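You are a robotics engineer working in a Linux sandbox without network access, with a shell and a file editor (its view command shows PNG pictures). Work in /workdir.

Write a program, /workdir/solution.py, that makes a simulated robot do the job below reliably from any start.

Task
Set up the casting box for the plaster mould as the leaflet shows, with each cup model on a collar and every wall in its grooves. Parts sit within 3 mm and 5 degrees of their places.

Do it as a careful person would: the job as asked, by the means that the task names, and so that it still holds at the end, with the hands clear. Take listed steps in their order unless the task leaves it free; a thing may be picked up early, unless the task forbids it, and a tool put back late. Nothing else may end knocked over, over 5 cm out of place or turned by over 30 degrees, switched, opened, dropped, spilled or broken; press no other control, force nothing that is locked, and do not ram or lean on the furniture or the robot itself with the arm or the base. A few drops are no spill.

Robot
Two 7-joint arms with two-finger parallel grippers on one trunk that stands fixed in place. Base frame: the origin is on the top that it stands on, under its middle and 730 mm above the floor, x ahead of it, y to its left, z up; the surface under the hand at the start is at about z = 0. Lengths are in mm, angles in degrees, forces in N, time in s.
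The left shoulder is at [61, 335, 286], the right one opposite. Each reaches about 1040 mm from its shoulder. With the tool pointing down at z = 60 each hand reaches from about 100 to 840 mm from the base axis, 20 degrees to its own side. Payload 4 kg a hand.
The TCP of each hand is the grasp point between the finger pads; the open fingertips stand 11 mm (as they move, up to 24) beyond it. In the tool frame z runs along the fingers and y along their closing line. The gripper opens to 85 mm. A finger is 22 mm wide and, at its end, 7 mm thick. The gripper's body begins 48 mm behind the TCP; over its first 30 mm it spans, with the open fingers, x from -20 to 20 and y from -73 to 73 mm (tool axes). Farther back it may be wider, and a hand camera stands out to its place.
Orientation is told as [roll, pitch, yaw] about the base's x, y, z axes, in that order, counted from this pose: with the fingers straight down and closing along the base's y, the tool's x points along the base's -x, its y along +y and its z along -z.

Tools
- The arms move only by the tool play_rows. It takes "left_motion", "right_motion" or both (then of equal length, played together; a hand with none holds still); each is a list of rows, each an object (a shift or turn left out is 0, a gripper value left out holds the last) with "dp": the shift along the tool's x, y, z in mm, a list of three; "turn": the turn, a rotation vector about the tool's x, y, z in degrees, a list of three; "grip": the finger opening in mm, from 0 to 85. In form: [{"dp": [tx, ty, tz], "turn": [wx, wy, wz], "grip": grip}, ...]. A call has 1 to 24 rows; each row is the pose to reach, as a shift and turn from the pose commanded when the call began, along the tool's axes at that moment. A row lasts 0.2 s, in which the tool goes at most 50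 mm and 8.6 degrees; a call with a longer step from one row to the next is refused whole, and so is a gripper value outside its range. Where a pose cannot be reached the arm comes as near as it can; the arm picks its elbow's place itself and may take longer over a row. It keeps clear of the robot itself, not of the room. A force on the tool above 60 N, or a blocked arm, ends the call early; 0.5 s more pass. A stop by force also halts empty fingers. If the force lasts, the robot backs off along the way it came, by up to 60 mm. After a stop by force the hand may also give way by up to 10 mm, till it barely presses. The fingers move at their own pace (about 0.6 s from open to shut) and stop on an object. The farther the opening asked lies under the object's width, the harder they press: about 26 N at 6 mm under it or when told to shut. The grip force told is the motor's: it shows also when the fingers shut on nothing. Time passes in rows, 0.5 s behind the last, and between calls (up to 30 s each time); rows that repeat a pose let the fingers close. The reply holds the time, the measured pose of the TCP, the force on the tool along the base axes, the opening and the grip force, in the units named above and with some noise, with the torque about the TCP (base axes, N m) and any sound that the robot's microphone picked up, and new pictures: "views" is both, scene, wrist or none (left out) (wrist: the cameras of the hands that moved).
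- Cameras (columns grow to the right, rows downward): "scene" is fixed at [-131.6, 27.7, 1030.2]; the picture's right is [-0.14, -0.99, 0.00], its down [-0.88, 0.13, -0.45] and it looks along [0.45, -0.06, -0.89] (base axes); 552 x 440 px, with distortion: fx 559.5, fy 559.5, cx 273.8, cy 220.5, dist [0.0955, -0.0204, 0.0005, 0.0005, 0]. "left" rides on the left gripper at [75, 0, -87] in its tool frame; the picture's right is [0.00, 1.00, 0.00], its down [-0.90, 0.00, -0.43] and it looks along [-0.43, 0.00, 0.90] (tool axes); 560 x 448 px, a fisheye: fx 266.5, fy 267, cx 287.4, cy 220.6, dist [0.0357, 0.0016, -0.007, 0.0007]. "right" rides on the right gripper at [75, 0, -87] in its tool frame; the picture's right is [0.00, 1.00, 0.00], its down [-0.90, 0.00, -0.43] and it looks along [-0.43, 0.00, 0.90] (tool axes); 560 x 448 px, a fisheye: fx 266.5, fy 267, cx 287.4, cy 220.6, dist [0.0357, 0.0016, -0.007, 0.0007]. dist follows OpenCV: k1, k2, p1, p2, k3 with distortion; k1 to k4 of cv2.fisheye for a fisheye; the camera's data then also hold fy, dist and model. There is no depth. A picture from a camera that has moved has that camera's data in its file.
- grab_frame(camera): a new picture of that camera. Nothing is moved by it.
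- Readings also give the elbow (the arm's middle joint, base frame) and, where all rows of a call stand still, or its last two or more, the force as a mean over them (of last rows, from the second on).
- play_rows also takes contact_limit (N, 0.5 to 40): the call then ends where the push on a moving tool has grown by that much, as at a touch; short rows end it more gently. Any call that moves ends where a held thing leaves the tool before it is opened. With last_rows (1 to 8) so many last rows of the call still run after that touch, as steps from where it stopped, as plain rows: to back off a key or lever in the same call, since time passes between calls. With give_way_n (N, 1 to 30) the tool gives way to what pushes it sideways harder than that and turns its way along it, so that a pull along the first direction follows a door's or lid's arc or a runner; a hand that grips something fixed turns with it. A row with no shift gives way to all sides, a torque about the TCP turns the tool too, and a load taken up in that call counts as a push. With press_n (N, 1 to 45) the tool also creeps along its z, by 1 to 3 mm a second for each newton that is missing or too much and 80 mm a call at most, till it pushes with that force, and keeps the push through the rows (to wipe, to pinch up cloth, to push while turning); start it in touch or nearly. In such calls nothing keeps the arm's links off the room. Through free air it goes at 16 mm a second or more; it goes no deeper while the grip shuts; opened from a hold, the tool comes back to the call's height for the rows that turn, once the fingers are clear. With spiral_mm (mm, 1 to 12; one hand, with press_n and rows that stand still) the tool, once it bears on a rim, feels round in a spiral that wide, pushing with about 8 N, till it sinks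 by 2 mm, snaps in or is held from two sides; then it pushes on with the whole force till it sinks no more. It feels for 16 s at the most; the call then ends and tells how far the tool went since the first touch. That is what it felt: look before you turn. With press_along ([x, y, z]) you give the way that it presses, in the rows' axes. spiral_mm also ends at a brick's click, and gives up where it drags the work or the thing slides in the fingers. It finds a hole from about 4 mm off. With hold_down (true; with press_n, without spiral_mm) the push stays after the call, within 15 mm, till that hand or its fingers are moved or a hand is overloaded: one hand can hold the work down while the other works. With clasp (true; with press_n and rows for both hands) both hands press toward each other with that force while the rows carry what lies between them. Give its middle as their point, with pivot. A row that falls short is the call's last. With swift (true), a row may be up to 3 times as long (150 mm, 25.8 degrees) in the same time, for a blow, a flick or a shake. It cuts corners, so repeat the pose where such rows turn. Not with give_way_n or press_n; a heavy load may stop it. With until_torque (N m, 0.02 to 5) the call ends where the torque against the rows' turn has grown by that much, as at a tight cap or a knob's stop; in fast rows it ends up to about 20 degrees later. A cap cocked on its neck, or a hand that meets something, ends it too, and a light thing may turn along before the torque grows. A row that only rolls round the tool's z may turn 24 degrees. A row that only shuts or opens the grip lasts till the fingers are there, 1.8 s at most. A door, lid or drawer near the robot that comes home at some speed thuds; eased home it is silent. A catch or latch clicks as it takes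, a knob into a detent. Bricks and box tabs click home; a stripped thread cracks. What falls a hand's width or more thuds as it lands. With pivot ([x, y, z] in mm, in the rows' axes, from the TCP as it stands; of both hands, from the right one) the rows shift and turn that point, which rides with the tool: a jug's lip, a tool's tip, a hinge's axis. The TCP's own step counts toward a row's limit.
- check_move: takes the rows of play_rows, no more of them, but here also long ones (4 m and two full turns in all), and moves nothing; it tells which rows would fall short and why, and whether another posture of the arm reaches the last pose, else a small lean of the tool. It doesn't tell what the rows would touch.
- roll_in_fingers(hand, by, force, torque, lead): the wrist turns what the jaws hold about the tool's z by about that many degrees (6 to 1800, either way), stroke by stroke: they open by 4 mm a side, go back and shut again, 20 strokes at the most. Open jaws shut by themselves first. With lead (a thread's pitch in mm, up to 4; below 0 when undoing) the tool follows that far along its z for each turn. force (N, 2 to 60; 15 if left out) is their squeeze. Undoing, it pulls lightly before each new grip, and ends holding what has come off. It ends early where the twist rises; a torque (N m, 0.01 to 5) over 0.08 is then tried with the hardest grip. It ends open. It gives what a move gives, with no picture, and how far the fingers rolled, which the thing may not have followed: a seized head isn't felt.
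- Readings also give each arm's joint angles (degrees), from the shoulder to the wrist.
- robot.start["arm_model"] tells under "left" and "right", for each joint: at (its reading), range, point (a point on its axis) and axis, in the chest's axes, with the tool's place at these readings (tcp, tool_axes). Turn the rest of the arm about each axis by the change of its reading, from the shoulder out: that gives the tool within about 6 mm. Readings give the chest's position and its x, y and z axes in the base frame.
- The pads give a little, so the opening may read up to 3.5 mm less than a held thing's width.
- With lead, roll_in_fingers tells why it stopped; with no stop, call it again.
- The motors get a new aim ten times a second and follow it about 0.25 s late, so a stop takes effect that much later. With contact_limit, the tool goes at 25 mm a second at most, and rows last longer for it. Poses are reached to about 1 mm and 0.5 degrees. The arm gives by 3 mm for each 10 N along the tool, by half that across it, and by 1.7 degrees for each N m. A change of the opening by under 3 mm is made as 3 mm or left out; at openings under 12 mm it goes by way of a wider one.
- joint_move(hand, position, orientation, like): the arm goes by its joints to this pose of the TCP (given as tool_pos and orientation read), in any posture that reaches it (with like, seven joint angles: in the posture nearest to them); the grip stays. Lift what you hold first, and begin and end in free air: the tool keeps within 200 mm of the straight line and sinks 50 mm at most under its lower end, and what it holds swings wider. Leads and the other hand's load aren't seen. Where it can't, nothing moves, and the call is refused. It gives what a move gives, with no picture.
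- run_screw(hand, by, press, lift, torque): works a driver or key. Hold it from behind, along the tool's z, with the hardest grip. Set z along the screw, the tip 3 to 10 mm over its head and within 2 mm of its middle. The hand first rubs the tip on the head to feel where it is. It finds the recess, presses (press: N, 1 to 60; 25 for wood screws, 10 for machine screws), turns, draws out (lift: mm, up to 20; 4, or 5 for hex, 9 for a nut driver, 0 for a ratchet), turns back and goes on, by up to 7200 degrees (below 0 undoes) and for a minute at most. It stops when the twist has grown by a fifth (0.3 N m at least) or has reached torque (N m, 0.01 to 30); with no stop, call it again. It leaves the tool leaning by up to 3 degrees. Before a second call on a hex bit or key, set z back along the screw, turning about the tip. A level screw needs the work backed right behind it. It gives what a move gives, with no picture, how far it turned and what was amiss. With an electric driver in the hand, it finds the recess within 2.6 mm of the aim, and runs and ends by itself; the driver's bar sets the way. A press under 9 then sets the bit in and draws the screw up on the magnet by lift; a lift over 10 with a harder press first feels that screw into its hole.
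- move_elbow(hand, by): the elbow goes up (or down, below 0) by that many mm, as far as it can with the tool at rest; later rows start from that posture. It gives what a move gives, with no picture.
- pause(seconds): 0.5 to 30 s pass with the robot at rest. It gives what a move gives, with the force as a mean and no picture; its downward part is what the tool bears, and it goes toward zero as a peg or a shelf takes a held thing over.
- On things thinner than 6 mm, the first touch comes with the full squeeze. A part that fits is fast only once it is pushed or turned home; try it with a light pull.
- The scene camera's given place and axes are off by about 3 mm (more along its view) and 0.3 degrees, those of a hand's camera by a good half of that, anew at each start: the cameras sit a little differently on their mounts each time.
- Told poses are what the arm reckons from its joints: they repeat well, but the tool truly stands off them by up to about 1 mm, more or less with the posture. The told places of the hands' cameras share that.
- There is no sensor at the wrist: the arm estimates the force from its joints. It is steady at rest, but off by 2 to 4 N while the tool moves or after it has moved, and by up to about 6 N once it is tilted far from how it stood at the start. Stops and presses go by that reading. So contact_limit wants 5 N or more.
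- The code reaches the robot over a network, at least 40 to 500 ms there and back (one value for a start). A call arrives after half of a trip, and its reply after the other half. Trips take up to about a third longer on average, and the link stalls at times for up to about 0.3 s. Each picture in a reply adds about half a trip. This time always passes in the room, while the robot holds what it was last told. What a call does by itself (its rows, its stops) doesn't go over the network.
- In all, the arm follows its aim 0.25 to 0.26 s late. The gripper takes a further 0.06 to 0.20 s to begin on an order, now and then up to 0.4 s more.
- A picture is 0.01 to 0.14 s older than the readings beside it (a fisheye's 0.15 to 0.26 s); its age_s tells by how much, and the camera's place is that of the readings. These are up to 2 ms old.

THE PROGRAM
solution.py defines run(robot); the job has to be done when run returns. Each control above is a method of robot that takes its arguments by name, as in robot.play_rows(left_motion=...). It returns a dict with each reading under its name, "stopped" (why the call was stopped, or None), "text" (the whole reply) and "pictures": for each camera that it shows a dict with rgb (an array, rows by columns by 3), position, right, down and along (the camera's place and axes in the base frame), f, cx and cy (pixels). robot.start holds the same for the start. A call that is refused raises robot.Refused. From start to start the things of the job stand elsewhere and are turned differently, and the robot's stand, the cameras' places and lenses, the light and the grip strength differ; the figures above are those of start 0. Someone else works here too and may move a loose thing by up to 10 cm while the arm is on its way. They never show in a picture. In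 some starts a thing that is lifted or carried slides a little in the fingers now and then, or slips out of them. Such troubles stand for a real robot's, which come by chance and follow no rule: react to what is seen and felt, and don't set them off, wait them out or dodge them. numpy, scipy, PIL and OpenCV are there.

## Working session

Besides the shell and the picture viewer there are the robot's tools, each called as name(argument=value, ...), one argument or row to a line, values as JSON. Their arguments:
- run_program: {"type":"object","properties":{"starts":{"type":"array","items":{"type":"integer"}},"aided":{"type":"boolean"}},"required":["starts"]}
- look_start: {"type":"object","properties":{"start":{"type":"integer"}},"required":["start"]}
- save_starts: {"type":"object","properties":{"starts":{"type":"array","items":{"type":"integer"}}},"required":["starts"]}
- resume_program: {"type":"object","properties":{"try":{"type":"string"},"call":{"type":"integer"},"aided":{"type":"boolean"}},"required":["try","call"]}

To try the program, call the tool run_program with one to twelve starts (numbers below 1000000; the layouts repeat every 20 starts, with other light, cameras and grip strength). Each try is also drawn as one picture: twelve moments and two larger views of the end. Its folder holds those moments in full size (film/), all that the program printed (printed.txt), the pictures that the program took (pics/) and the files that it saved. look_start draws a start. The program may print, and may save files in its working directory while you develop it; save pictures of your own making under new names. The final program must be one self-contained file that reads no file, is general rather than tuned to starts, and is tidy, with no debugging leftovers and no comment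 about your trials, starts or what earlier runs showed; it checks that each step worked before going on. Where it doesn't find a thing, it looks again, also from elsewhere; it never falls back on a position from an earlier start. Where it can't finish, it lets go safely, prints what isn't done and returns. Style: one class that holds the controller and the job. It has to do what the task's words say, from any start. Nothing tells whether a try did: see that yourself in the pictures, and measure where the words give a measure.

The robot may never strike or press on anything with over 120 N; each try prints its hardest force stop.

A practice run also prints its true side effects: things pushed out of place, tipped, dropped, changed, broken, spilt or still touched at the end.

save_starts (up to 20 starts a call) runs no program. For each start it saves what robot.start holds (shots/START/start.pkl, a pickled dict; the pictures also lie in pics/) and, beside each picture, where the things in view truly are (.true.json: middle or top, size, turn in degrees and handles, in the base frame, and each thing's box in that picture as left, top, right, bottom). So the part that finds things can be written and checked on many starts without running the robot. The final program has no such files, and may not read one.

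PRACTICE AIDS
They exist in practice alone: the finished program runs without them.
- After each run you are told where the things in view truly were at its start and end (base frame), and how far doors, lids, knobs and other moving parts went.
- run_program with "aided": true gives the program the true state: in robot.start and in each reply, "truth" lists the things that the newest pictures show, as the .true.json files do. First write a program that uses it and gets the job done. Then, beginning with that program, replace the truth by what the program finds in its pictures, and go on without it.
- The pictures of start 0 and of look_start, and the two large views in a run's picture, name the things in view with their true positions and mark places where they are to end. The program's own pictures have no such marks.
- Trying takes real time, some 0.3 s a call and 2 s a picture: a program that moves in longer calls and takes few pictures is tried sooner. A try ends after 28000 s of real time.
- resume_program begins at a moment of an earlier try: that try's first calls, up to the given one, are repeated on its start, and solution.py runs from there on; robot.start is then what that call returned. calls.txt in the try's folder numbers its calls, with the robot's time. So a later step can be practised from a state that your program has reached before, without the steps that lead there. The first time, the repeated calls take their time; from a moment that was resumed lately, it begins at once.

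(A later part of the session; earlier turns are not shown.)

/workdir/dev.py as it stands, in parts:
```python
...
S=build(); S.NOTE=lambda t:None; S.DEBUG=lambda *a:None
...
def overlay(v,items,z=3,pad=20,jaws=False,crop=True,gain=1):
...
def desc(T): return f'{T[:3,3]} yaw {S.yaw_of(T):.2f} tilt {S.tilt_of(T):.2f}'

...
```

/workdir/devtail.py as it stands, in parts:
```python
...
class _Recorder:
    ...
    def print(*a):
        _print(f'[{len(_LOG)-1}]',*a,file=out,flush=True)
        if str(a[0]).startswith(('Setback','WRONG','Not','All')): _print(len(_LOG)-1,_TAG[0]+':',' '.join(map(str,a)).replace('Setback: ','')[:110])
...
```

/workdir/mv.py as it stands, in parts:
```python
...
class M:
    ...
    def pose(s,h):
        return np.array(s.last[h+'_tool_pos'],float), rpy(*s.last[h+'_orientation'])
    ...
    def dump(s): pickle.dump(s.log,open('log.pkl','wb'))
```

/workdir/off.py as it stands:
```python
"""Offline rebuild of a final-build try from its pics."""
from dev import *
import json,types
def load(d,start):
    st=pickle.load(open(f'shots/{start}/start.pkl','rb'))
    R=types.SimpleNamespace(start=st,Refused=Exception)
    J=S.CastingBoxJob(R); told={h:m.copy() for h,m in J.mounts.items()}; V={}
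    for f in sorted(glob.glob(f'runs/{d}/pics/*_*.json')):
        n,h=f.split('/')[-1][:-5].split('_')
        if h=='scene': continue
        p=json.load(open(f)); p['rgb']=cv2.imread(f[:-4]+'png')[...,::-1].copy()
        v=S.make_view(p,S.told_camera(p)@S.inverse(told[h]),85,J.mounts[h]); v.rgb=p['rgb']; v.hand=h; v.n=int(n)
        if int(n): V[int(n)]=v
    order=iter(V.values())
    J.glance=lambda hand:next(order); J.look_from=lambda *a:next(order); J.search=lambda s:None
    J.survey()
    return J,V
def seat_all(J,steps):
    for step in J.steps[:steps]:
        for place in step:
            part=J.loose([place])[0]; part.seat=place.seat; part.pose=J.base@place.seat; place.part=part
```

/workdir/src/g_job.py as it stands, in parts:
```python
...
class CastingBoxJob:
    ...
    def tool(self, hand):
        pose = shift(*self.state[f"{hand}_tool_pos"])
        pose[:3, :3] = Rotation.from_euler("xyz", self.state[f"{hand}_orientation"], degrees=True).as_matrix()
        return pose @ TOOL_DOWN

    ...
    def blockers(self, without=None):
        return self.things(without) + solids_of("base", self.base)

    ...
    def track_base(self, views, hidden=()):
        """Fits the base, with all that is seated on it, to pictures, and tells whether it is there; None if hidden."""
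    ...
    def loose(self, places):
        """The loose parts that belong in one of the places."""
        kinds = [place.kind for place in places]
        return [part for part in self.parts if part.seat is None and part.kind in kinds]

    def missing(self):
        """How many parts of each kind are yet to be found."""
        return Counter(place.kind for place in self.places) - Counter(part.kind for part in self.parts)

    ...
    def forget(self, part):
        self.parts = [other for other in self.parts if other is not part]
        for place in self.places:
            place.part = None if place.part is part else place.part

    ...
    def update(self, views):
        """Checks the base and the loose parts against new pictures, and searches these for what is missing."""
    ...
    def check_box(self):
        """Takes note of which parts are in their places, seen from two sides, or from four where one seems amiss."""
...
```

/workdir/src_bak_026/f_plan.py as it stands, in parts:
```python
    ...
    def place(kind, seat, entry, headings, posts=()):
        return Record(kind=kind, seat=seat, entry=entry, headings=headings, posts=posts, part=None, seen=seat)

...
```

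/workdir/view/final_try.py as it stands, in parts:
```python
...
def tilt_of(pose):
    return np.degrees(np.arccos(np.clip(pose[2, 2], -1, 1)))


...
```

```bash
cd /workdir && cat src/c_vision.py src/f_plan.py
```

```text
# ---------------------------------------------------------------- pictures

CHANNELS = np.array([[0.33, 0.34, 0.33], [1.0, -1.0, 0.0], [0.5, 0.5, -1.0]], np.float32)
FIELD = np.radians(59.0)


def told_camera(picture):
    pose = shift(*picture["position"])
    u, _, vt = np.linalg.svd(np.column_stack([picture["right"], picture["down"], picture["along"]]))
    pose[:3, :3] = u @ vt
    return pose


def make_view(picture, tool, opening, mount):
    """A hand camera's picture. The mount is the camera's pose in the tool frame, and is shared by its views.

    The gripper's body, at the bottom of the picture, serves as the grey that tints are counted from.
    """
    rgb = np.asarray(picture["rgb"], np.float32)
    tints = -np.diff(np.log(cv2.GaussianBlur(rgb, (0, 0), 1.0) + 6.0), axis=2)
    rows, columns = rgb.shape[:2]
    grey = np.median(tints[rows * 9 // 10:, columns * 2 // 5:columns * 3 // 5], axis=(0, 1))
    return Record(tool=tool, opening=opening, mount=mount, channels=rgb @ CHANNELS.T, tints=tints - grey,
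                  size=np.array([columns, rows]), focal=np.array([picture["f"], picture["fy"]]),
                  centre=np.array([picture["cx"], picture["cy"]]), lens=np.asarray(picture["dist"], float)[:4],
                  field=None)


def camera_of(view):
    return view.tool @ view.mount


def project(view, points):
    """The pixels of points in a fisheye picture, and which of them lie in its field."""
    local = carry(inverse(camera_of(view)), points)
    across = np.hypot(local[..., 0], local[..., 1]) + 1e-9
    angle = np.arctan2(across, local[..., 2])
    radius = angle * np.polyval([*view.lens[::-1], 1.0], angle ** 2)
    pixels = local[..., :2] * (radius / across)[..., None] * view.focal + view.centre
    return pixels, (angle < FIELD) & (pixels > 3).all(axis=-1) & (pixels < view.size - 4).all(axis=-1)


def sample(image, pixels):
    pixels = pixels.astype(np.float32)
    return cv2.remap(image, pixels[..., 0], pixels[..., 1], cv2.INTER_LINEAR, borderMode=cv2.BORDER_REPLICATE)


def unblocked(view, points, blockers, margin):
    """Which points are not hidden by the (pose, solid) blockers."""
    eye = camera_of(view)[:3, 3]
    free = np.ones(len(points), bool)
    rays = unit(points - eye)
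    for pose, body in blockers:
        toward = carry(pose, body.middle) - eye
        near = free & (np.linalg.norm(np.cross(rays, toward), axis=1) < body.radius + abs(margin))
        if near.any():
            back = inverse(pose)
            free[near] = ~crosses(body, carry(back, points[near]), carry(back, eye), margin)
    return free


def sight(view, blockers=(), frame=np.eye(4)):
    """A view, the frame that a part is fixed in while it is taken, and what may hide the part."""
    return view, frame, [(view.tool, body) for body in hand_shape(round(view.opening)).jaws] + list(blockers)


def outline(form, eye):
    """Points on a shape's edges and contours as seen from the eye, and their directions across them."""
    points = form.edges[:, :3]
    across = unit(np.cross(form.edges[:, 3:], points - eye))
    x, y, radius, z, outward, upward = form.flanks.T
    distance = np.hypot(eye[0] - x, eye[1] - y) + 1e-9
    cos = (outward * radius - upward * (eye[2] - z)) / (outward * distance + 1e-9)
    seen = np.abs(cos) < 0.98
    for side in (-1, 1):
        angle = np.arctan2(eye[1] - y, eye[0] - x) + side * np.arccos(np.clip(cos, -1, 1))
        c, s = np.cos(angle), np.sin(angle)
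        points = np.vstack([points, np.column_stack([x + radius * c, y + radius * s, z])[seen]])
        across = np.vstack([across, np.column_stack([outward * c, outward * s, upward])[seen]])
    return points, across


def find_edges(view, form, pose, blockers, reach):
    """Looks across each visible piece of a shape's outline, up to reach pixels, for steps of colour.

    Gives the outline's points, how their pixels move across the outline per mm, and the offsets and weights of the
    three best steps at each.
    """
    eye = camera_of(view)[:3, 3]
    points, across = outline(form, carry(inverse(pose), eye))
    points, across = carry(pose, points), across @ pose[:3, :3].T
    seen = project(view, points)[1]
    seen[seen] = unblocked(view, points[seen], [(pose, body) for body in form.solids], -0.35)
    seen[seen] = unblocked(view, points[seen], blockers, 1.5)
    points, across = points[seen], across[seen]
    if not len(points):
        return Record(points=points, slopes=points, offsets=points, weights=points)
    pixels = project(view, points)[0]
    along = unit(project(view, points + 0.1 * np.cross(across, unit(points - eye)))[0] - pixels)
    normal = np.column_stack([-along[:, 1], along[:, 0]])
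    slopes = across * ((project(view, points + 0.1 * across)[0] - pixels) * normal).sum(axis=1)[:, None] / 0.1
    steps = np.arange(-reach - 2, reach + 2.1, 0.5)
    track = pixels[:, None] + steps[None, :, None] * normal[:, None]
    colours = sum(sample(view.channels, track + side * along[:, None]) for side in (-1, 0, 1)) / 3
    change = np.linalg.norm(gaussian_filter1d(colours, 1.6, axis=1, order=1, mode="nearest"), axis=2) * 2
    before, here, after = change[:, :-2], change[:, 1:-1], change[:, 2:]
    peak = (here > before) & (here >= after) & (np.abs(steps[1:-1]) <= reach)
    offsets = steps[1:-1] + 0.25 * (before - after) / np.minimum(before - 2 * here + after, -1e-6)
    faint = 1.0 + 0.02 * colours[:, 1:-1, 0]
    weights = peak * here ** 2 / (here ** 2 + faint ** 2) * np.sqrt(here / (here.max(axis=1, keepdims=True) + 1e-6))
    best = np.argsort(-weights, axis=1)[:, :3]
    return Record(points=points, slopes=slopes, offsets=np.take_along_axis(offsets, best, 1),
                  weights=np.take_along_axis(weights, best, 1))


def steps_of(found):
    return np.vstack([edges.offsets for edges in found]), np.vstack([edges.weights for edges in found])


def jacobian(edges, frame):
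    """How the edges move in the picture when their points are nudged along the axes of a frame."""
    slopes = edges.slopes @ frame[:3, :3]
    return np.hstack([slopes, np.radians(np.cross(carry(inverse(frame), edges.points), slopes))])


def matches(offsets, weights, predicted, tolerance):
    """For each point the step that agrees best with its predicted offset, and how well it does."""
    agreement = weights * np.exp(-0.5 * ((offsets - predicted[..., None]) / tolerance) ** 2)
    best = agreement.argmax(axis=-1)[..., None]
    chosen = np.take_along_axis(np.broadcast_to(offsets, agreement.shape), best, -1)
    return chosen[..., 0], np.take_along_axis(agreement, best, -1)[..., 0]


def solve(rows, offsets, weights, step, prior, spread, tolerances):
    """Robust least squares for the step that takes the edges to the steps of colour, held by a prior."""
    stiffness = np.diag(1.0 / np.asarray(spread, float) ** 2)
    for tolerance in tolerances:
        for _ in range(3):
            chosen, trust = matches(offsets, weights, rows @ step, tolerance)
            weighted = rows.T * trust / max(1.0, tolerance ** 2)
            step = np.linalg.solve(weighted @ rows + stiffness, weighted @ chosen + stiffness @ prior)
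    return step


def best_on_grid(rows, offsets, weights, search):
    """Of a grid of steps, as wide as the search, the one that the most edges agree with."""
    some = slice(None, None, 1 + len(rows) // 300)
    counts = np.minimum(6, np.ceil(search * np.percentile(np.abs(rows), 90, axis=0) / 2.0)).astype(int)
    steps = np.array(list(product(*[np.arange(-n, n + 1) * wide / max(n, 1) for wide, n in zip(search, counts)])))
    return steps[matches(offsets[some], weights[some], steps @ rows[some].T, 1.8)[1].sum(axis=1).argmax()]


def descend(form, guess, sights, spread, search, pivot):
    """Takes a guess to the best step on a grid, and from there to the nearest edges in the pictures."""
    pose, body = guess, form.solids[0]
    scale = max(view.focal[0] / np.linalg.norm(carry(frame @ guess, body.middle) - camera_of(view)[:3, 3])
                for view, frame, _ in sights)
    widest = 1.2 * scale * (search[:3].max() + np.radians(search[3:].max()) * body.radius)
    for stage, tolerances in enumerate(((2.5, 1.8, 1.2), (1.5, 1.0, 0.8), (0.8, 0.7))):
        reach = (4 + min(28, round(widest)), 4, 3)[stage]
        found = [find_edges(view, form, frame @ pose, blockers, reach) for view, frame, blockers in sights]
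        rows = np.vstack([jacobian(edges, frame @ pose @ pivot) for edges, (_, frame, _) in zip(found, sights)])
        offsets, weights = steps_of(found)
        if len(rows) < 12:
            return Record(pose=guess, support=0.0, count=len(rows))
        step = best_on_grid(rows, offsets, weights, search) if stage == 0 else np.zeros(6)
        step = solve(rows, offsets, weights, step, step_between(pose @ pivot, guess @ pivot), spread, tolerances)
        pose = nudged(pose @ pivot, step) @ inverse(pivot)
    support = matches(offsets, weights, rows @ step, 1.0)[1].mean() - form.handicap
    return Record(pose=pose, support=support, count=len(rows))


def fit(form, guess, sights, spread, search, pivot=np.eye(4)):
    """Fits a shape to pictures, and tells how much of its visible outline the pictures bear out.

    Spread and search are shifts and turns along the axes of the pivot, a frame on the part: how far the guess may be
    off, and how far to try. A fit close to the guess wins unless a farther one is clearly better.
    """
    near, far = (descend(form, guess, sights, spread, wide * np.array(search, float), pivot) for wide in (0, 1))
    return far if far.support > near.support + 0.03 else near


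def has_tint(kind, pose, sights):
    """Whether the pictures show a part's own tint in its middle, or nothing of that."""
    form, tints = SHAPES[kind], []
    for view, frame, blockers in sights:
        points = carry(frame @ pose, form.core)
        pixels, seen = project(view, points)
        seen[seen] = unblocked(view, points[seen], blockers, 1.5)
        tints.append(sample(view.tints, pixels[None])[0, seen])
    tints = np.vstack(tints)
    return not len(tints) or np.linalg.norm(np.median(tints, axis=0) - form.tint) < 1.25 * form.leeway


def locate_camera(views):
    """Corrects the place of the views' shared mount by where they show the wide open finger pads."""
    mount, told = views[0].mount, views[0].mount.copy()
    for stage, tolerances in enumerate(((2, 1.5), (1.5, 1), (1, 0.8))):
        found = [find_edges(view, pads_shape(view.opening), view.tool, [], 4 if stage else 14) for view in views]
        rows = np.vstack([-jacobian(edges, camera_of(view)) for edges, view in zip(found, views)])
        offsets, weights = steps_of(found)
        step = np.zeros(6) if stage else best_on_grid(rows, offsets, weights, np.array([5, 5, 6, 0, 0, 0]))
        mount[:] = nudged(mount, solve(rows, offsets, weights, step, step_between(mount, told),
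                                       (2, 2, 2, 0.03, 0.03, 0.08), tolerances))


def aim_camera(views, guess):
    """Turns the views' shared mount until they agree on the pose of the base, with the pads kept where they show."""
    mount, before, base = views[0].mount, views[0].mount.copy(), guess
    for stage, tolerances in enumerate(((3, 2), (1.5, 1), (1, 0.8))):
        near = [find_edges(view, pads_shape(view.opening), view.tool, [], 4) for view in views]
        far = [find_edges(view, SHAPES["base"], base, sight(view)[2], 4 if stage else 7) for view in views]
        rows = np.vstack([np.hstack([-jacobian(edges, camera_of(view)), on_base * jacobian(edges, base)])
                          for on_base, found in enumerate((near, far)) for edges, view in zip(found, views)])
        prior = np.r_[step_between(mount, before), step_between(base, guess)]
        step = solve(rows, *steps_of(near + far), np.zeros(12), prior,
                     (2, 2, 2, 0.12, 0.12, 0.12, 4, 4, 1, 0.3, 0.3, 2), tolerances)
        mount[:], base = nudged(mount, step[:6]), nudged(base, step[6:])


# ---------------------------------------------------------------- grips and places

def grasps(width, low, headings, leans, offsets=(0,), rolls=(0,)):
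    """Ways to hold a part, the plainest first, with the fingertips so low on it.

    Each has the tool's pose in the part's frame and the part's grip in the tool's frame. The hand leans in the plane
    of its pads; where it also rolls across that plane, the shutting pads turn the part along.
    """
    found = []
    for lean, offset, heading, roll in product(leans, offsets, headings, rolls):
        slant, lift = np.sin(np.radians(lean)), (width / 2 + 10) * abs(np.sin(np.radians(roll)))
        pads = turn(z=heading) @ shift(offset, 0, low + 8)
        tool = shift(-8 * slant, 0, 11 * abs(slant) - 8 + lift) @ turn(y=lean) @ TOOL_DOWN @ shift(z=-fingertip(width))
        found.append(Record(tool=pads @ shift(z=-4) @ turn(x=roll) @ shift(z=4) @ tool, grip=inverse(pads @ tool),
                            pads=pads, cost=0.7 * abs(lean) + 0.7 * abs(offset) + 3 * abs(roll),
                            style=(lean, offset, heading * (len(headings) <= 4))))
    return Record(width=width, ways=sorted(found, key=lambda way: way.cost))


ALL_ROUND = range(0, 360, 15)
LEANS = (0, 15, -15, 25, -25, 35, -35, 45, -45)
STEEP_LEANS = LEANS + (55, -55, 65, -65, 72, 90, -90, 105, -105, 120, -120, 135, -135)
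OFFSETS = (0, 15, -15, 30, -30)
GRASPS = {"collar": grasps(56, 3, ALL_ROUND, STEEP_LEANS), "red cup": grasps(48, 5, ALL_ROUND, STEEP_LEANS),
          "grey cup": grasps(48, 5, ALL_ROUND, STEEP_LEANS),
          "post": grasps(26, 64, (0, 90, 180, 270), STEEP_LEANS, (0, 4, -4)),
          "long wall": grasps(6, 54, (0, 180), LEANS, OFFSETS), "short wall": grasps(6, 54, (0, 180), LEANS, OFFSETS),
          "tie bar": grasps(16, 2.5, (0, 180), LEANS, OFFSETS, (0, 6, -6, 12, -12))}


def reluctance(hand, part, way):
    """What speaks against a grasp at first sight: its own cost, a reach across, and a slant to get at a fallen part."""
    across = np.clip(-0.25 * SIDES[hand] * part.pose[1, 3], 0, 35)
    slant = max(0, tilt_of(way.tool) - tilt_of(part.pose @ way.tool))
    return way.cost + across + 1.5 * slant * has_fallen(part.pose)


def make_place(kind, seat, entry, headings, posts=()):
    """Entry is the height above its seat at which a part first meets the box; posts are the corners that it spans."""
    return Record(kind=kind, seat=seat, entry=entry, headings=headings, posts=posts, part=None, seen=seat)


def make_places():
    """The places on the base, step by step as the leaflet has them."""
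    x, y, collar_top, post_top = BASE.socket_x, BASE.socket_y, BASE.top + COLLAR.height, BASE.floor + POST.height
    corners = [make_place("post", shift(a * x, b * y, BASE.floor) @ turn(z=yaw), BASE.top - BASE.floor, (0,))
               for a, b, yaw in ((-1, -1, 0), (1, -1, 90), (1, 1, 180), (-1, 1, 270))]
    sides = [(shift(y=-y), corners[:2]), (shift(y=y), corners[2:])]
    ends = [(shift(x=x) @ turn(z=90), corners[1:3]), (shift(x=-x) @ turn(z=90), corners[::3])]
    pins = [shift(a * BASE.pin_x) for a in (-1, 1)]
    collars = [make_place("collar", pin @ shift(z=BASE.top), BASE.pin_top - BASE.top, ALL_ROUND) for pin in pins]
    cups = [make_place(kind, pin @ shift(z=collar_top), BASE.pin_top - collar_top, ALL_ROUND)
            for kind, pin in zip(("red cup", "grey cup"), pins)]
    walls = [[make_place(kind, seat @ shift(z=BASE.top), post_top - BASE.top, (0, 180), posts) for seat, posts in spans]
             for kind, spans in (("long wall", sides), ("short wall", ends))]
    bars = [make_place("tie bar", shift(np.sign(seat[0, 3]) * -POST.pin, 0, post_top) @ seat,
                       POST.pin_top - POST.height, (0, 180), posts) for seat, posts in ends]
    return [collars, cups, corners, *walls, bars]


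def stands_for(kind, board, base, blockers):
    """Places on clear spots of the board: first those to stand a part up, then those to lay it down handier."""
    form = SHAPES[kind]
    if "wall" not in kind:
        yield [make_place(kind, inverse(base) @ spot, 0, range(0, 360, 45))
               for spot in clear_spots(board, blockers, 45)]
    if form.fallen:
        yield [make_place(kind, inverse(base) @ spot @ turn(z=yaw) @ form.fallen.pose, 0,
                          range(0, 360, form.period or 15))
               for spot in clear_spots(board, blockers, form.solids[0].radius + 12) for yaw in (90, -90)]


def seat_of(place):
    """A place's seat on the base, moved along with the tops of its posts as they were last seen to stand."""
    if not place.posts:
        return place.seat
    top = (0, 0, POST.height)
    due, seen = (np.array([carry(inverse(place.seat) @ pose, top) for pose in poses]) for poses in
                 ([post.seat for post in place.posts], [post.seen for post in place.posts]))
    x, y, _ = (seen - due).mean(axis=0)
    return place.seat @ shift(x, y) @ turn(z=np.degrees(np.diff(seen[:, 1] - due[:, 1])[0] / np.diff(due[:, 0])[0]))


def is_home(place, seat):
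    """Whether a part's seat on the base is its place. Sockets, grooves and pins leave it no room to turn there."""
    relative, middle = inverse(place.seat) @ seat, SHAPES[place.kind].middle
    return np.linalg.norm(carry(relative, middle) - middle) < 4 and tilt_of(relative) < 5


def squared(grip, planned):
    """A part's pose in the tool frame once the pads have shut on it: they centre it and turn it to their faces."""
    x, _, z, _, pitch, _ = step_between(np.eye(4), grip @ inverse(planned))
    return shift(x, 0, z) @ turn(y=pitch) @ planned
```

```bash
cd /workdir && cat src/d_search.py; cat runs/049_start346/printed.txt; ls runs/049_start346/pics | grep png | tr '\n' ' '
```

```text
# ---------------------------------------------------------------- searching the table

CELL = 2.0
GRID = np.stack(np.meshgrid(np.arange(30, 600, CELL), np.arange(-640, 640, CELL), indexing="ij"), -1)
CERTAIN = 0.7
CONVINCING = 0.5
DOUBTFUL = 0.4
TWO_OUTLINES = 140
LOOSELY = (4, 4, 4, 4, 4, 3)


def open_field(view):
    """The part of a picture that the hand's own jaws leave free."""
    field = np.ones(view.size[::-1], np.float32)
    for body in hand_shape(round(view.opening)).jaws:
        pixels = project(view, carry(view.tool, skin(body, 10.0)))[0]
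        cv2.fillConvexPoly(field, cv2.convexHull(pixels.round().astype(np.int32)), 0.0)
    return cv2.erode(field, np.ones((11, 11), np.uint8))


def level_map(view, z):
    """A picture laid flat on the level z: its edges as doubled angles, its tints, and how well it sees each cell."""
    if view.field is None:
        view.field = open_field(view)
    points = np.dstack([GRID, np.full(GRID.shape[:2], z)])
    pixels, seen = project(view, points)
    rays = camera_of(view)[:3, 3] - points
    sharpness = (rays[..., 2] / np.linalg.norm(rays, axis=2)) ** 4
    channels = cv2.GaussianBlur(sample(cv2.GaussianBlur(view.channels, (0, 0), 0.8), pixels), (0, 0), 0.6)
    dx, dy = np.gradient(channels, axis=(0, 1))
    xx, xy, yy = (dx * dx).sum(axis=2), (dx * dy).sum(axis=2), (dy * dy).sum(axis=2)
    edges = np.dstack([xx - yy, 2 * xy]) / (xx + yy + (1.0 + 0.025 * channels[..., 0]) ** 2)[..., None]
    return edges, sample(view.tints, pixels), (seen * sample(view.field, pixels) * sharpness).astype(np.float32)


def edge_map(views, z, form):
    """The edges on the level z that border on a shape's tint, as the mean over the views."""
    total, weight = 0.0, 0.03
    for view in views:
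        edges, tints, clarity = level_map(view, z)
        likeness = np.exp(-((tints - form.tint) ** 2).sum(axis=2) / form.leeway ** 2).astype(np.float32)
        total = total + edges * (cv2.dilate(likeness, np.ones((5, 5), np.uint8)) * clarity)[..., None]
        weight = weight + clarity
    return total / weight[..., None]


def stencil(samples, half):
    """Samples of level edges, drawn as the doubled angles of their normals."""
    layers = np.zeros((2 * half + 1, 2 * half + 1, 2), np.float32)
    doubled = -np.column_stack([samples[:, 3] ** 2 - samples[:, 4] ** 2, 2 * samples[:, 3] * samples[:, 4]])
    cells = samples[:, :2] / CELL + half
    for corner in product((0, 1), repeat=2):
        index = np.floor(cells).astype(int) + corner
        np.add.at(layers, tuple(index.T), doubled * (1 - np.abs(cells - index)).prod(axis=1)[:, None])
    return layers


def proposals(form, rest, views, floor, allowed, count, headings=None):
    """The poses of a rest on a floor, in the allowed cells, at which the views best show its girth."""
    girth = rest.girth
    half = int(np.linalg.norm(girth[:, :2], axis=1).max() / CELL) + 2
    maps = {z: edge_map(views, floor + z, form) for z in np.unique(girth[:, 2])}
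    if headings is None:
        headings = np.arange(0, rest.period or 1, np.degrees(1.8 / half))
    scores, yaws = np.zeros(GRID.shape[:2]), np.zeros(GRID.shape[:2])
    for heading in headings:
        samples = np.hstack([carry(turn(z=heading), girth[:, :3]), carry(turn(z=heading), girth[:, 3:])])
        stencils = {z: stencil(samples[girth[:, 2] == z], half) for z in maps}
        score = sum(cv2.filter2D(maps[z][..., k], -1, stencils[z][..., k], borderType=cv2.BORDER_CONSTANT)
                    for z in maps for k in (0, 1)) * allowed / len(samples)
        yaws[score > scores] = heading
        scores = np.maximum(scores, score)
    poses = []
    while len(poses) < count and scores.max() > 0.08:
        cell = np.unravel_index(scores.argmax(), scores.shape)
        poses.append(shift(*GRID[cell], floor) @ turn(z=yaws[cell]) @ rest.pose)
        scores[np.linalg.norm(GRID - GRID[cell], axis=2) < 20] = 0
    return poses


def find_board(views):
    form = SHAPES["board"]
    for pose in proposals(form, form.upright, views, 0.0, True, 1, np.arange(81, 99.1, 0.75)):
        return pose
    raise RuntimeError("the board is not to be seen")


def board_edge(board, points):
    """How far points lie beyond the board's nearest edge, and the way out over that edge."""
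    local = (points - board[:2, 3]) @ board[:2, :2]
    beyond = np.abs(local) - (BOARD.length / 2, BOARD.width / 2)
    nearest = beyond == beyond.max(axis=-1, keepdims=True)
    return beyond.max(axis=-1), unit(nearest * np.sign(local)) @ board[:2, :2].T


def has_fallen(pose):
    return tilt_of(pose) > 45


def stances(kind, pose, board):
    """The ways in which a part may stand about there, each with how loosely it is to be fitted."""
    level, is_round = (4, 4, 0.3, 0.1, 0.1, 3), not SHAPES[kind].period
    if kind == "base" or "wall" in kind:
        return [(pose, (4, 4, 1, 1, 1, 3) if kind == "base" else (4, 4, 0.3, 1, 0.1, 3))]
    is_stray = pose[2, 3] > BOARD.top + 3 or tilt_of(pose) > (25 if is_round else 2)
    if is_stray or not is_round:
        middle = shift(*SHAPES[kind].middle)
        flips = (0, 180) if has_fallen(pose) and kind != "collar" else (0,)
        yaws = (0, 90, 180, 270) if kind == "post" else (0,)
        return [(pose @ middle @ turn(x=flip) @ turn(z=yaw) @ inverse(middle), LOOSELY if is_stray else level)
                for flip, yaw in product(flips, yaws)]
    (x, y), radius = pose[:2, 3], np.abs(SHAPES[kind].edges[:, 0]).max()
    beyond, outward = board_edge(board, pose[:2, 3])
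    found = [(shift(x, y, z), level) for z, borne in ((BOARD.top, beyond < 6), (0, beyond > radius - 8)) if borne]
    if -12 < beyond < radius + 6:
        slope = BOARD.top / (radius + np.clip(beyond, 2, radius))
        heading = turn(z=np.degrees(np.arctan2(outward[1], outward[0])))
        found.append((shift(x, y, radius * slope) @ heading @ turn(y=np.degrees(np.arcsin(slope))), (5, 5, 1, 2, 4, 1)))
    return found


def aligned(kind, pose, like):
    """The pose, for a round or fallen part turned about its axis to the heading of the other one."""
    return pose if SHAPES[kind].period and not has_fallen(pose) else pose @ turn(z=yaw_of(inverse(pose) @ like))


def sights_of(kind, pose, views, blockers):
    """The sights of the views that have a part near their middle, the nearest first."""
    middle = carry(pose, SHAPES[kind].middle)
    near = [view for view in views if project(view, middle)[1]]
    near.sort(key=lambda view: np.linalg.norm(camera_of(view)[:3, 3] - middle))
    return [sight(view, blockers) for view in near[:4]]


def identify(kind, guesses, views, blockers, search):
    """The best fit from the (pose, spread) guesses; None where the views don't show that place.

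    Glare and reflections change a tint, so a wrong one doesn't count against an outline that is certain.
    """
    sights = sights_of(kind, guesses[0][0], views, blockers)
    if not sights:
        return None
    fits = [fit(SHAPES[kind], pose, sights, spread, np.r_[search * (np.abs(pose[2, :3]) < 0.7), 0, 0, 0])
            for pose, spread in guesses]
    best = max(fits, key=lambda found: found.support)
    best.tinted = has_tint(kind, best.pose, sights)
    if not best.tinted and best.support < CERTAIN:
        best.support = 0.0
    return best if best.count >= 30 else None


def free_cells(blockers):
    """The cells that lie clear of the (pose, solid) blockers."""
    free = np.ones(GRID.shape[:2], np.uint8)
    for pose, body in blockers:
        cells = (carry(pose, body.corners)[:, :2] - GRID[0, 0]) / CELL
        cv2.fillConvexPoly(free, cv2.convexHull(cells[:, ::-1].round().astype(np.int32)), 0)
    return cv2.erode(free, np.ones((3, 3), np.uint8)) > 0


def clear_spots(board, blockers, radius):
    """Upright poses on the board with this much room all round."""
    free = free_cells(blockers) & (board_edge(board, GRID)[0] < 0)
    room = CELL * cv2.distanceTransform(free.astype(np.uint8), cv2.DIST_L2, 3)
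    return [shift(x, y, BOARD.top) for x, y in GRID[::20, ::20][room[::20, ::20] > radius]]


def ranked(fits, support, count=0):
    """The fits that have the right tint, and more than this support from this many points; the best first."""
    good = [found for found in fits if found and found.tinted and found.support > support and found.count > count]
    return sorted(good, key=lambda found: -found.support)


def vacant_cells(board, blockers):
    """The free cells on this side of the board's far edge; the leaflet's pictures lie beyond it."""
    return free_cells(blockers) & (GRID[..., 0] < board[0, 3] + BOARD.width / 2)


def discover(kind, count, views, board, blockers):
    """The good fits of a kind of part that the views show standing upright beside the blockers."""
    form, beyond, is_wall = SHAPES[kind], board_edge(board, GRID)[0], "wall" in kind
    floors, vacant = [(BOARD.top + HOLDER.floor * is_wall, beyond < 15)], vacant_cells(board, blockers)
    if kind != "base" and not is_wall:
        floors.append((0.0, beyond >= 15))
    poses = [pose for floor, cells in floors
             for pose in proposals(form, form.upright, views, floor, vacant & cells, count + (8 if is_wall else 3))]
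    return ranked((identify(kind, stances(kind, pose, board), views, blockers, 6) for pose in poses), CONVINCING)


def tipped(form, pose):
    """The pose and its neighbours, tipped every way about the part's middle, each to be fitted loosely."""
    middle = shift(*carry(pose, form.middle))
    return [(middle @ turn(x, y) @ inverse(middle) @ pose, LOOSELY) for x, y in product((0, -15, 15), repeat=2)]


def discover_stray(kind, views, board, blockers, cells):
    """The sure fits of a part that may have fallen over, and may lie on the base or lean against something.

    More of its outline has to show than one picture holds, since that would leave its distance open.
    """
    form = SHAPES[kind]
    rests, floors = filter(None, (form.upright, form.fallen)), np.linspace(0, BOARD.top + BASE.top, 4)
    fits = [identify(kind, [(pose, LOOSELY)], views, blockers, 6) for rest, floor in product(rests, floors)
            for pose in proposals(form, rest, views, floor, cells, 2)]
    for keep, tipping in ((5, False), (3, True), (2, True), (2, False)):
        fits = [identify(kind, tipped(form, found.pose) if tipping else stances(kind, found.pose, board), views,
                         blockers, 4) for found in ranked(fits, 0, TWO_OUTLINES)[:keep]]
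    DEBUG("stray", kind, [(carry(f.pose, form.middle).round(), round(tilt_of(f.pose)), round(f.support, 2), f.count) for f in fits if f])
    return ranked(fits, CERTAIN, TWO_OUTLINES)


def stained_end_first(base, views):
    """The base's ends differ by their plaster stains alone; its x is taken to point to the more stained pin."""
    rings = [np.vstack([circle(radius, BASE.top, 40, side * BASE.pin_x)[:, :3] for radius in (16, 22, 28)])
             for side in (-1, 1)]
    points = carry(base, np.vstack(rings))
    paleness = np.ones(len(points))
    for view, _, blockers in sights_of("base", base, views, []):
        pixels, seen = project(view, points)
        seen &= unblocked(view, points, blockers, 2)
        paleness[seen] = np.minimum(paleness, sample(view.tints, pixels[None])[0, :, 0])[seen]
    rear, front = np.minimum(paleness, 0).reshape(2, -1).mean(axis=1)
    DEBUG("stains", rear, front)
    return base if front > rear else base @ turn(z=180)
Setback: the left hand fell short: its way is barred.
Setback: the fingers met something at the post.
Setback: the fingers met something at the post.
Setback: the fingers met something at the post.
Setback: the fingers met something at the post.
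Setback: the fingers met something at the post.
Setback: a tie bar is not where it was.
Setback: a tie bar is not where it was.
Setback: the fingers met something at the post.
Setback: the post has moved.
Not done: post, post, long wall, tie bar, tie bar.
000_left.png 000_right.png 000_scene.png 001_left.png 002_right.png 009_left.png 012_left.png 015_left.png 017_left.png 026_right.png 028_right.png 031_right.png 034_right.png 036_right.png 041_right.png 042_right.png 044_right.png 049_right.png 053_right.png 054_right.png 061_right.png 067_right.png 068_right.png 071_right.png 075_right.png 080_right.png 081_right.png 088_right.png 092_right.png 095_right.png 099_right.png 100_right.png 102_right.png 106_right.png 110_right.png 111_right.png 118_right.png 129_left.png 130_left.png 132_left.png 136_left.png 141_left.png 142_left.png 148_left.png 152_left.png 154_left.png 161_right.png 162_right.png 164_right.png 169_right.png 172_right.png 173_right.png 180_right.png 184_right.png 185_right.png 187_right.png 191_right.png 197_right.png 198_right.png 204_right.png 208_right.png 209_right.png 211_right.png 215_right.png 218_right.png 219_right.png 226_right.png 229_right.png 230_right.png 232_right.png 237_right.png 244_right.png 245_right.png 252_right.png 254_right.png 256_right.png 262_left.png 263_left.png 265_left.png 269_left.png 273_left.png 274_left.png 285_left.png 289_left.png 290_left.png 292_left.png 297_left.png 300_left.png 301_left.png 311_left.png 313_left.png 316_left.png 320_left.png 321_left.png 323_left.png 327_left.png 335_left.png 336_left.png 346_left.png 353_left.png 354_left.png 356_left.png 360_left.png 364_left.png 365_left.png 375_left.png 378_left.png 388_left.png 393_left.png 395_left.png 398_left.png 400_left.png 402_left.png 404_left.png 407_left.png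 409_left.png 414_right.png 419_left.png 422_left.png 426_right.png 428_right.png 431_right.png 433_right.png 436_right.png 437_right.png 439_right.png 444_right.png 446_right.png 449_right.png 451_right.png 456_left.png 462_right.png 464_right.png 467_right.png 472_left.png 474_left.png 477_right.png 480_right.png 483_left.png 486_left.png 487_left.png 489_left.png 494_left.png 497_left.png 499_left.png 501_left.png 503_left.png 508_right.png 510_right.png 513_right.png 518_left.png 520_left.png 523_right.png 525_right.png 529_left.png 532_left.png 533_left.png 535_left.png 540_left.png 542_left.png 544_left.png 547_left.png 549_left.png 554_right.png 556_right.png 558_right.png 562_left.png 565_left.png 568_right.png 570_right.png 573_left.png 578_right.png 580_right.png 582_right.png 587_right.png 589_right.png 591_right.png 593_right.png 598_left.png 604_right.png 607_right.png 609_right.png 614_left.png 616_left.png 619_right.png 621_right.png 625_left.png 629_left.png 630_left.png 632_left.png 637_left.png 639_left.png 641_left.png 643_left.png 645_left.png 651_right.png 653_right.png 655_right.png 659_left.png 661_left.png 664_right.png 666_right.png 670_left.png 674_left.png 676_left.png 678_left.png 680_left.png 682_left.png 684_left.png 689_right.png 692_right.png 694_right.png 698_left.png 700_left.png 703_right.png 705_right.png 708_left.png 714_right.png 716_right.png 718_right.png 720_right.png 722_right.png 727_left.png 733_right.png 735_right.png 737_right.png 743_left.png 745_left.png 748_right.png 750_right.png 753_left.png 758_right.png 759_right.png 761_right.png 766_right.png 769_right.png 771_right.png 773_right.png 778_left.png 783_right.png 785_right.png 787_right.png 791_left.png 793_left.png 796_right.png 799_right.png 802_left.png 806_left.png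 807_left.png 809_left.png 
```

```bash
cd /workdir && sed -n 325,445p runs/049_start346/calls.txt | cut -c1-200; cat dev.py; cat sheet.py
```

```text
325 848.8 s play_rows
326 849.8 s play_rows
327 851.5 s play_rows
328 852.6 s play_rows
329 854.8 s play_rows
330 856.3 s play_rows
331 858.0 s play_rows
332 859.0 s play_rows
333 861.2 s play_rows
334 862.3 s play_rows
335 864.3 s play_rows
336 865.6 s play_rows
337 866.9 s play_rows
338 867.9 s play_rows
339 869.6 s play_rows
340 870.6 s play_rows
341 873.0 s play_rows
342 874.8 s play_rows
343 879.0 s play_rows
344 880.0 s play_rows
345 882.0 s play_rows
346 883.5 s play_rows
347 885.0 s play_rows
348 889.6 s joint_move
349 890.6 s play_rows
350 900.7 s joint_move
351 901.8 s play_rows
352 914.5 s joint_move
353 915.5 s play_rows
354 925.8 s joint_move
355 926.8 s play_rows
356 939.9 s joint_move
357 941.0 s play_rows
358 946.4 s joint_move
359 947.5 s play_rows
360 964.1 s joint_move
361 965.2 s play_rows
362 1006.1 s joint_move
363 1007.2 s play_rows
364 1041.0 s joint_move
365 1044.7 s joint_move
366 1047.3 s joint_move
367 1048.3 s play_rows
368 1082.0 s joint_move
369 1084.5 s joint_move
370 1087.7 s joint_move
371 1090.8 s joint_move
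372 1091.9 s play_rows
373 1105.5 s joint_move
374 1106.5 s play_rows
375 1123.5 s joint_move
376 1130.8 s joint_move
377 1137.8 s joint_move
378 1138.9 s play_rows
379 1155.8 s joint_move
380 1156.9 s play_rows
381 1166.6 s joint_move
382 1167.7 s play_rows
383 1183.6 s joint_move
384 1184.6 s play_rows
385 1196.5 s joint_move
386 1196.7 s check_move
387 1197.7 s play_rows
388 1199.8 s play_rows
389 1201.4 s play_rows
390 1203.8 s play_rows
391 1205.4 s play_rows
392 1206.2 s play_rows
393 1207.5 s play_rows
394 1213.8 s joint_move
395 1214.8 s play_rows
396 1224.8 s joint_move
397 1225.9 s play_rows
398 1239.7 s joint_move
399 1240.8 s play_rows
400 1250.9 s joint_move
401 1252.0 s play_rows
402 1256.9 s joint_move
403 1259.4 s joint_move
404 1262.3 s joint_move
405 1265.2 s joint_move
406 1266.3 s play_rows
407 1274.5 s joint_move
408 1277.4 s joint_move
409 1279.0 s joint_move
410 1282.7 s joint_move
411 1285.5 s joint_move
412 1286.5 s play_rows
413 1301.8 s joint_move
414 1302.9 s play_rows
415 1320.4 s joint_move
416 1321.4 s play_rows
417 1330.3 s joint_move
418 1333.0 s joint_move
419 1340.1 s joint_move
420 1347.0 s joint_move
421 1348.1 s play_rows
422 1364.8 s joint_move
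423 1365.9 s play_rows
424 1374.7 s joint_move
425 1377.2 s joint_move
426 1378.3 s play_rows
427 1394.2 s joint_move
428 1395.3 s play_rows
429 1411.9 s joint_move
430 1422.4 s joint_move
431 1423.5 s play_rows
432 1442.5 s joint_move
433 1442.7 s check_move
434 1443.7 s play_rows
435 1445.8 s play_rows
436 1447.5 s play_rows
437 1449.9 s play_rows
438 1451.4 s play_rows
439 1452.3 s play_rows
440 1453.6 s play_rows
441 1459.1 s joint_move
442 1460.2 s play_rows
443 1470.2 s joint_move
444 1471.2 s play_rows
445 1485.5 s joint_move
import sys,pickle,glob,importlib.util,numpy as np,cv2
from cam import sheet,save,truth
np.set_printoptions(precision=2,suppress=True,linewidth=160)
def build(parts='abcdefgh'):
    src=''.join(open(f).read() for f in sorted(glob.glob('/workdir/src/*.py')) if f.split('/')[-1][0] in parts)
    import types; m=types.ModuleType('sol'); exec(compile(src,'sol','exec'),m.__dict__); return m
S=build(); S.NOTE=lambda t:None; S.DEBUG=lambda *a:None
def toolpose(l,h):
    T=np.eye(4); T[:3,:3]=S.Rotation.from_euler('xyz',l[h+'_orientation'],degrees=True).as_matrix(); T=T@S.TOOL_DOWN; T[:3,3]=l[h+'_tool_pos']; return T
def views(d,mounts=None):
    L=pickle.load(open(d+'/log.pkl','rb')); mounts={} if mounts is None else mounts; out=[]
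    for h in S.HANDS: mounts[h]=S.inverse(toolpose(L[0],h))@S.told_camera(L[0]['pictures'][h])
    for n,l in enumerate(L):
        for h,p in l.get('pictures',{}).items():
            if h=='scene' or h+'_orientation' not in l: continue
            v=S.make_view(p,toolpose(l,h),l[h+'_grip_width'],mounts[h]); v.hand=h; v.rgb=p['rgb']; v.tag=l.get('tag',''); v.l=l; v.n=n; out.append(v)
    return out
def overlay(v,items,z=3,pad=20,jaws=False,crop=True,gain=1):
    im=cv2.resize(np.clip(v.rgb*gain,0,255).astype(np.uint8),None,fx=z,fy=z,interpolation=cv2.INTER_CUBIC); allp=[]
    for kind,pose,bl in items:
        e=S.find_edges(v,S.SHAPES[kind],pose,S.sight(v,bl)[2],3)
        if not len(e.points): continue
        px=S.project(v,e.points)[0]; ag=S.matches(e.offsets,e.weights,np.zeros(len(px)),1.0)[1]; allp.append(px)
        for p,a in zip(px,ag): cv2.circle(im,tuple(np.round(((p+.5)*z-.5)*8).astype(int)),8,(0,255,0) if a>0.4 else (255,0,255),-1,cv2.LINE_AA,3)
    if jaws:
        uv=np.stack(np.meshgrid(np.arange(0,560,1.),np.arange(0,448,1.)),-1).reshape(-1,2)
        a=(uv-v.centre)/v.focal; td=np.linalg.norm(a,axis=1)+1e-9; t=td.copy()
        for _ in range(9): t=td/np.polyval([*v.lens[::-1],1.0],t*t)
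        P=S.carry(S.camera_of(v),300*np.column_stack([a/td[:,None]*np.sin(t)[:,None],np.cos(t)]))
        m=(~S.unblocked(v,P,S.sight(v)[2],0)).reshape(448,560).astype(np.uint8)
        cs,_=cv2.findContours(m,cv2.RETR_LIST,cv2.CHAIN_APPROX_NONE); cv2.drawContours(im,[c*z+z//2 for c in cs],-1,(0,255,255),1)
    if crop and allp:
        p=np.vstack(allp); lo=np.maximum(p.min(0)-pad,0).astype(int)*z; hi=(p.max(0)+pad).astype(int)*z; im=im[lo[1]:hi[1],lo[0]:hi[0]]
    return im
def at(x,y,z,yaw=0): return S.shift(x,y,z)@S.turn(z=yaw)
def desc(T): return f'{T[:3,3]} yaw {S.yaw_of(T):.2f} tilt {S.tilt_of(T):.2f}'

def startviews(i):
    s=pickle.load(open(f'/workdir/shots/{i}/start.pkl','rb')); out=[]
    for h in S.HANDS:
        v=S.make_view(s['pictures'][h],toolpose(s,h),85,S.inverse(toolpose(s,h))@S.told_camera(s['pictures'][h])); v.rgb=s['pictures'][h]['rgb']; out.append(v)
    return out

NAME={'base':'casting base','collar':'model collar','red cup':'cup model','grey cup':'cup model','post':'corner post','long wall':'long wall','short wall':'short wall','tie bar':'tie bar'}
def truths(i,kind): return [t for t in truth(i%20) if t['name']==NAME[kind] and (kind[-3:]!='cup' or (t['size'][2]>45)==(kind=='red cup'))]
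import pickle,cv2,numpy as np,json
S=[pickle.load(open(f'shots/{i}/start.pkl','rb')) for i in range(20)]
for cam in ['scene','left','right']:
  for h in range(2):
    ims=[]
    for i in range(h*10,h*10+10):
        im=S[i]['pictures'][cam]['rgb'][:,:,::-1].copy()
        im=cv2.resize(im,(500,400),interpolation=cv2.INTER_AREA)
        cv2.putText(im,str(i),(5,25),0,0.9,(0,255,255),2)
        ims.append(im)
    ims+= [np.zeros_like(ims[0])]*2
    cv2.imwrite(f'view/sheet_{cam}{h}.png',np.vstack([np.hstack(ims[r*4:r*4+4]) for r in range(3)]))
for i in range(20):
    s=S[i]
    print(i,s['left_tool_pos'],s['right_tool_pos'],s['left_orientation'],s['right_orientation'],s['chest position'],[ (c,p['rgb'].shape[:2],p['f'],p['model']) for c,p in s['pictures'].items()], s['pictures']['scene']['position'])
    T={}
    for cam in ['scene','left','right']:
        for t in json.load(open(f'shots/{i}/pics/000_{cam}.true.json'))['things']:
            T[(t['name'],tuple(t['centre']))]=t
    print('   ',' | '.join(f"{k[0].split()[-1] if k[0]!='cup model' else 'cup'} {[int(x) for x in t['centre']]} {int(t['yaw'])}"+(f" T{t['tilt']}" if t['tilt'] else '')+(f" {[int(x) for x in t['size']]}" if k[0] in('cup model','casting base') else '') for k,t in sorted(T.items())))
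```

```bash
cd /workdir && cat > t57.py <<'E'
from off import *
J,V=load('049_start346',346)
seat_all(J,4)
S.DEBUG=print
for n in (311,313,316): print(n,J.track_base([V[n]]))
print('base',desc(J.base))
# first short wall
def seat(place):
    part=J.loose([place])[0]; part.seat=place.seat; part.pose=J.base@place.seat; place.part=part
for p in J.steps[4]: print(p.kind,(J.base@p.seat)[:3,3])
for n in (335,336,346,364,365,375,378,388,393,395,398,400,402,404): print(n,V[n].hand,V[n].tool[:3,3],S.tilt_of(V[n].tool@S.TOOL_DOWN))
for p in J.parts: print(p.kind,p.pose[:3,3],p.seat is not None)
pickle.dump((J.base,),open('/tmp/b.pkl','wb'))
E
python t57.py
```

```text
base [-0.59 -0.19  0.48  0.3  -0.1   0.16] 0.83 1103
311 True
base [ 0.32  0.19  0.24  0.01 -0.02 -0.01] 0.8 1155
313 True
base [ 0.14  0.1  -0.36 -0.2   0.01  0.  ] 0.78 1163
316 True
base [217.6   59.1   11.27] yaw -78.40 tilt 0.24
short wall [237.27 -36.3   31.23]
short wall [198.1  154.52  31.31]
335 left [241.07 -34.35 238.25] 10.166812334899879
336 left [241.11 -34.46 216.57] 15.41748116305172
346 left [255.23 -31.4  168.93] 15.002508521048094
364 left [191.34 152.67 232.27] 34.783500001957954
365 left [191.64 152.68 216.56] 34.780496807779635
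375 left [194.27 154.3  182.48] 35.14720072819644
378 left [194.04 154.78 215.15] 35.02758319363378
388 left [202.58 157.16 135.78] 35.81446031294964
393 left [269.12 166.84 180.44] 0.14176696799641594
395 left [270.3  166.   179.61] 0.0798039890648123
398 left [268.9   59.93 179.91] 0.093290649721661
400 left [270.09  58.88 179.73] 0.11079044922485598
402 left [269.67  59.14 179.46] 0.0996181473652796
404 left [270.49  59.63 179.83] 0.15098343199754857
collar [209.44  99.28  31.28] True
red cup [209.5   99.28  45.28] True
collar [225.93  18.95  31.25] True
tie bar [415.29  -5.1   11.56] False
tie bar [375.14 155.49  11.3 ] False
post [139.77 142.56  20.56] True
post [178.93 -48.27  20.48] True
long wall [159.4   47.15  31.52] True
post [295.5  -24.34  19.98] True
grey cup [225.98  18.96  45.25] True
long wall [275.97  71.08  31.02] True
short wall [265.01 355.08  23.8 ] False
post [256.34 166.48  20.06] True
short wall [204.97 354.66  23.91] False
```

```bash
cd /workdir && cat >> t57.py <<'E'
place=min(J.steps[4],key=lambda p:(J.base@p.seat)[1,3]); part=J.loose([place])[0]; part.seat=place.seat; part.pose=J.base@place.seat; place.part=part
print('346',J.track_base([V[346]]))
place=[p for p in J.steps[4] if not p.part][0]; part=J.loose([place])[0]; J.forget(part)
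print('--- search')
J.tried.append(('left',np.eye(4)))
J.update([V[393],V[395]])
print('base',desc(J.base))
for p in J.parts: print(p.kind,desc(p.pose),p.seat is not None)
print(J.missing())
order=iter([V[n] for n in (398,400,402,404)])
J.look_at=lambda *a:next(order)
J.check_box()
for p in J.parts: print(p.kind,desc(p.pose),p.seat is not None)
E
python t57.py | sed -n '/^346 True/,$p;/^346 False/,$p;/^346 None/,$p'
```

```text
346 True
--- search
base [-0.2   0.26 -0.13  0.07  0.01 -0.02] 0.55 1808
base [217.63  59.43  11.36] yaw -78.42 tilt 0.29
collar [209.3  99.6  31.3] yaw -78.42 tilt 0.29 True
red cup [209.23  99.61  45.3 ] yaw -78.42 tilt 0.29 True
collar [225.76  19.27  31.42] yaw -78.42 tilt 0.29 True
tie bar [415.56  -3.91  11.1 ] yaw 92.09 tilt 0.11 False
tie bar [375.37 155.84  10.91] yaw 107.67 tilt 0.16 False
post [139.75 142.91  19.93] yaw -78.42 tilt 0.29 True
post [178.85 -47.93  20.21] yaw 11.58 tilt 0.29 True
long wall [159.24  47.5   31.07] yaw -78.42 tilt 0.29 True
post [295.42 -24.05  20.79] yaw 101.58 tilt 0.29 True
grey cup [225.69  19.28  45.42] yaw -78.42 tilt 0.29 True
long wall [275.82  71.38  31.65] yaw -78.42 tilt 0.29 True
short wall [237.08 -35.98  31.5 ] yaw 11.58 tilt 0.29 True
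post [256.33 166.79  20.51] yaw -168.42 tilt 0.29 True
Counter({'short wall': 1})
base [ 0.01 -0.25  0.2   0.03 -0.    0.2 ] 0.55 1213
base [ 0.43  0.1  -0.59 -0.2   0.04 -0.19] 0.55 1170
seat collar [-0.07 -0.24 -0.46  0.02  0.15 -0.  ] 0.79 100
seat collar [-0.2   0.17 -0.22 -0.03 -0.09  0.  ] 0.77 101
seat red cup [ 0.1  -0.31  0.25  0.12  0.11 -0.  ] 0.75 186
seat grey cup [-0.05  0.08  0.38  0.13  0.08 -0.  ] 0.77 146
seat post [ 0.    0.35  0.28 -0.19  0.11 -0.14] 0.7 157
seat post [-0.21 -0.04 -0.37  0.02  0.19  0.13] 0.83 176
seat post [-0.54 -1.08  0.46 -0.28  0.43 -5.87] 0.36 311
seat post [-0.56  0.58  0.31  0.08  0.13  5.37] 0.35 316
seat long wall [ 0.    0.33  0.71  0.04  0.12 -0.18] 0.79 178
seat long wall [-0.09 -3.44 -0.56  0.32  0.04 -1.48] 0.21 222
seat short wall [-0.   -0.06 -0.09 -0.09  0.12 -0.09] 0.77 116
WRONG? ['post', 'post', 'long wall']
base [-0.05  0.51  0.29  0.34 -0.32  0.01] 0.57 1066
base [-0.6  -0.02  0.04 -0.17  0.39  0.17] 0.51 955
seat post [-0.41 -0.57  0.83 -0.13  0.58 -4.68] 0.34 557
WRONG post empty
seat post [-0.92 -0.04  2.7   0.38  0.31  3.45] 0.33 561
WRONG post empty
seat long wall [-5.64  4.62  0.28 -0.26  1.25  0.03] 0.31 708
WRONG long wall empty
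seat short wall [1.04 0.98 0.   0.22 0.01 0.36] 0.59 305
collar [209.48  99.81  31.32] yaw -78.24 tilt 0.28 True
red cup [209.42  99.79  45.32] yaw -78.24 tilt 0.28 True
collar [226.19  19.53  31.28] yaw -78.24 tilt 0.28 True
tie bar [415.56  -3.91  11.1 ] yaw 92.09 tilt 0.11 False
tie bar [375.37 155.84  10.91] yaw 107.67 tilt 0.16 False
post [139.79 142.92  20.05] yaw -78.24 tilt 0.28 True
post [179.49 -47.8   19.96] yaw 11.76 tilt 0.28 True
long wall [159.59  47.54  31.  ] yaw -78.24 tilt 0.28 True
grey cup [226.13  19.51  45.28] yaw -78.24 tilt 0.28 True
short wall [237.69 -35.69  31.25] yaw 11.76 tilt 0.28 True
short wall [197.99 155.02  31.34] yaw 11.76 tilt 0.28 True
```

```bash
cd /workdir && cat > t58.py <<'E'
from off import *
J,V=load('049_start346',346)
seat_all(J,5)
for n in (311,313,316): J.track_base([V[n]])
ims=[]
for n in (316,346,398,400):
    items=[(p.kind,p.pose,J.blockers(p)) for p in J.parts if p.seat is not None and p.kind in('post','long wall','short wall')]
    im=overlay(V[n],items,z=2,crop=False)
    ims.append(im)
cv2.imwrite('view/a.png',np.vstack([np.hstack(ims[:2]),np.hstack(ims[2:])])[...,::-1])
E
python t58.py
```

```text
(no output)
```

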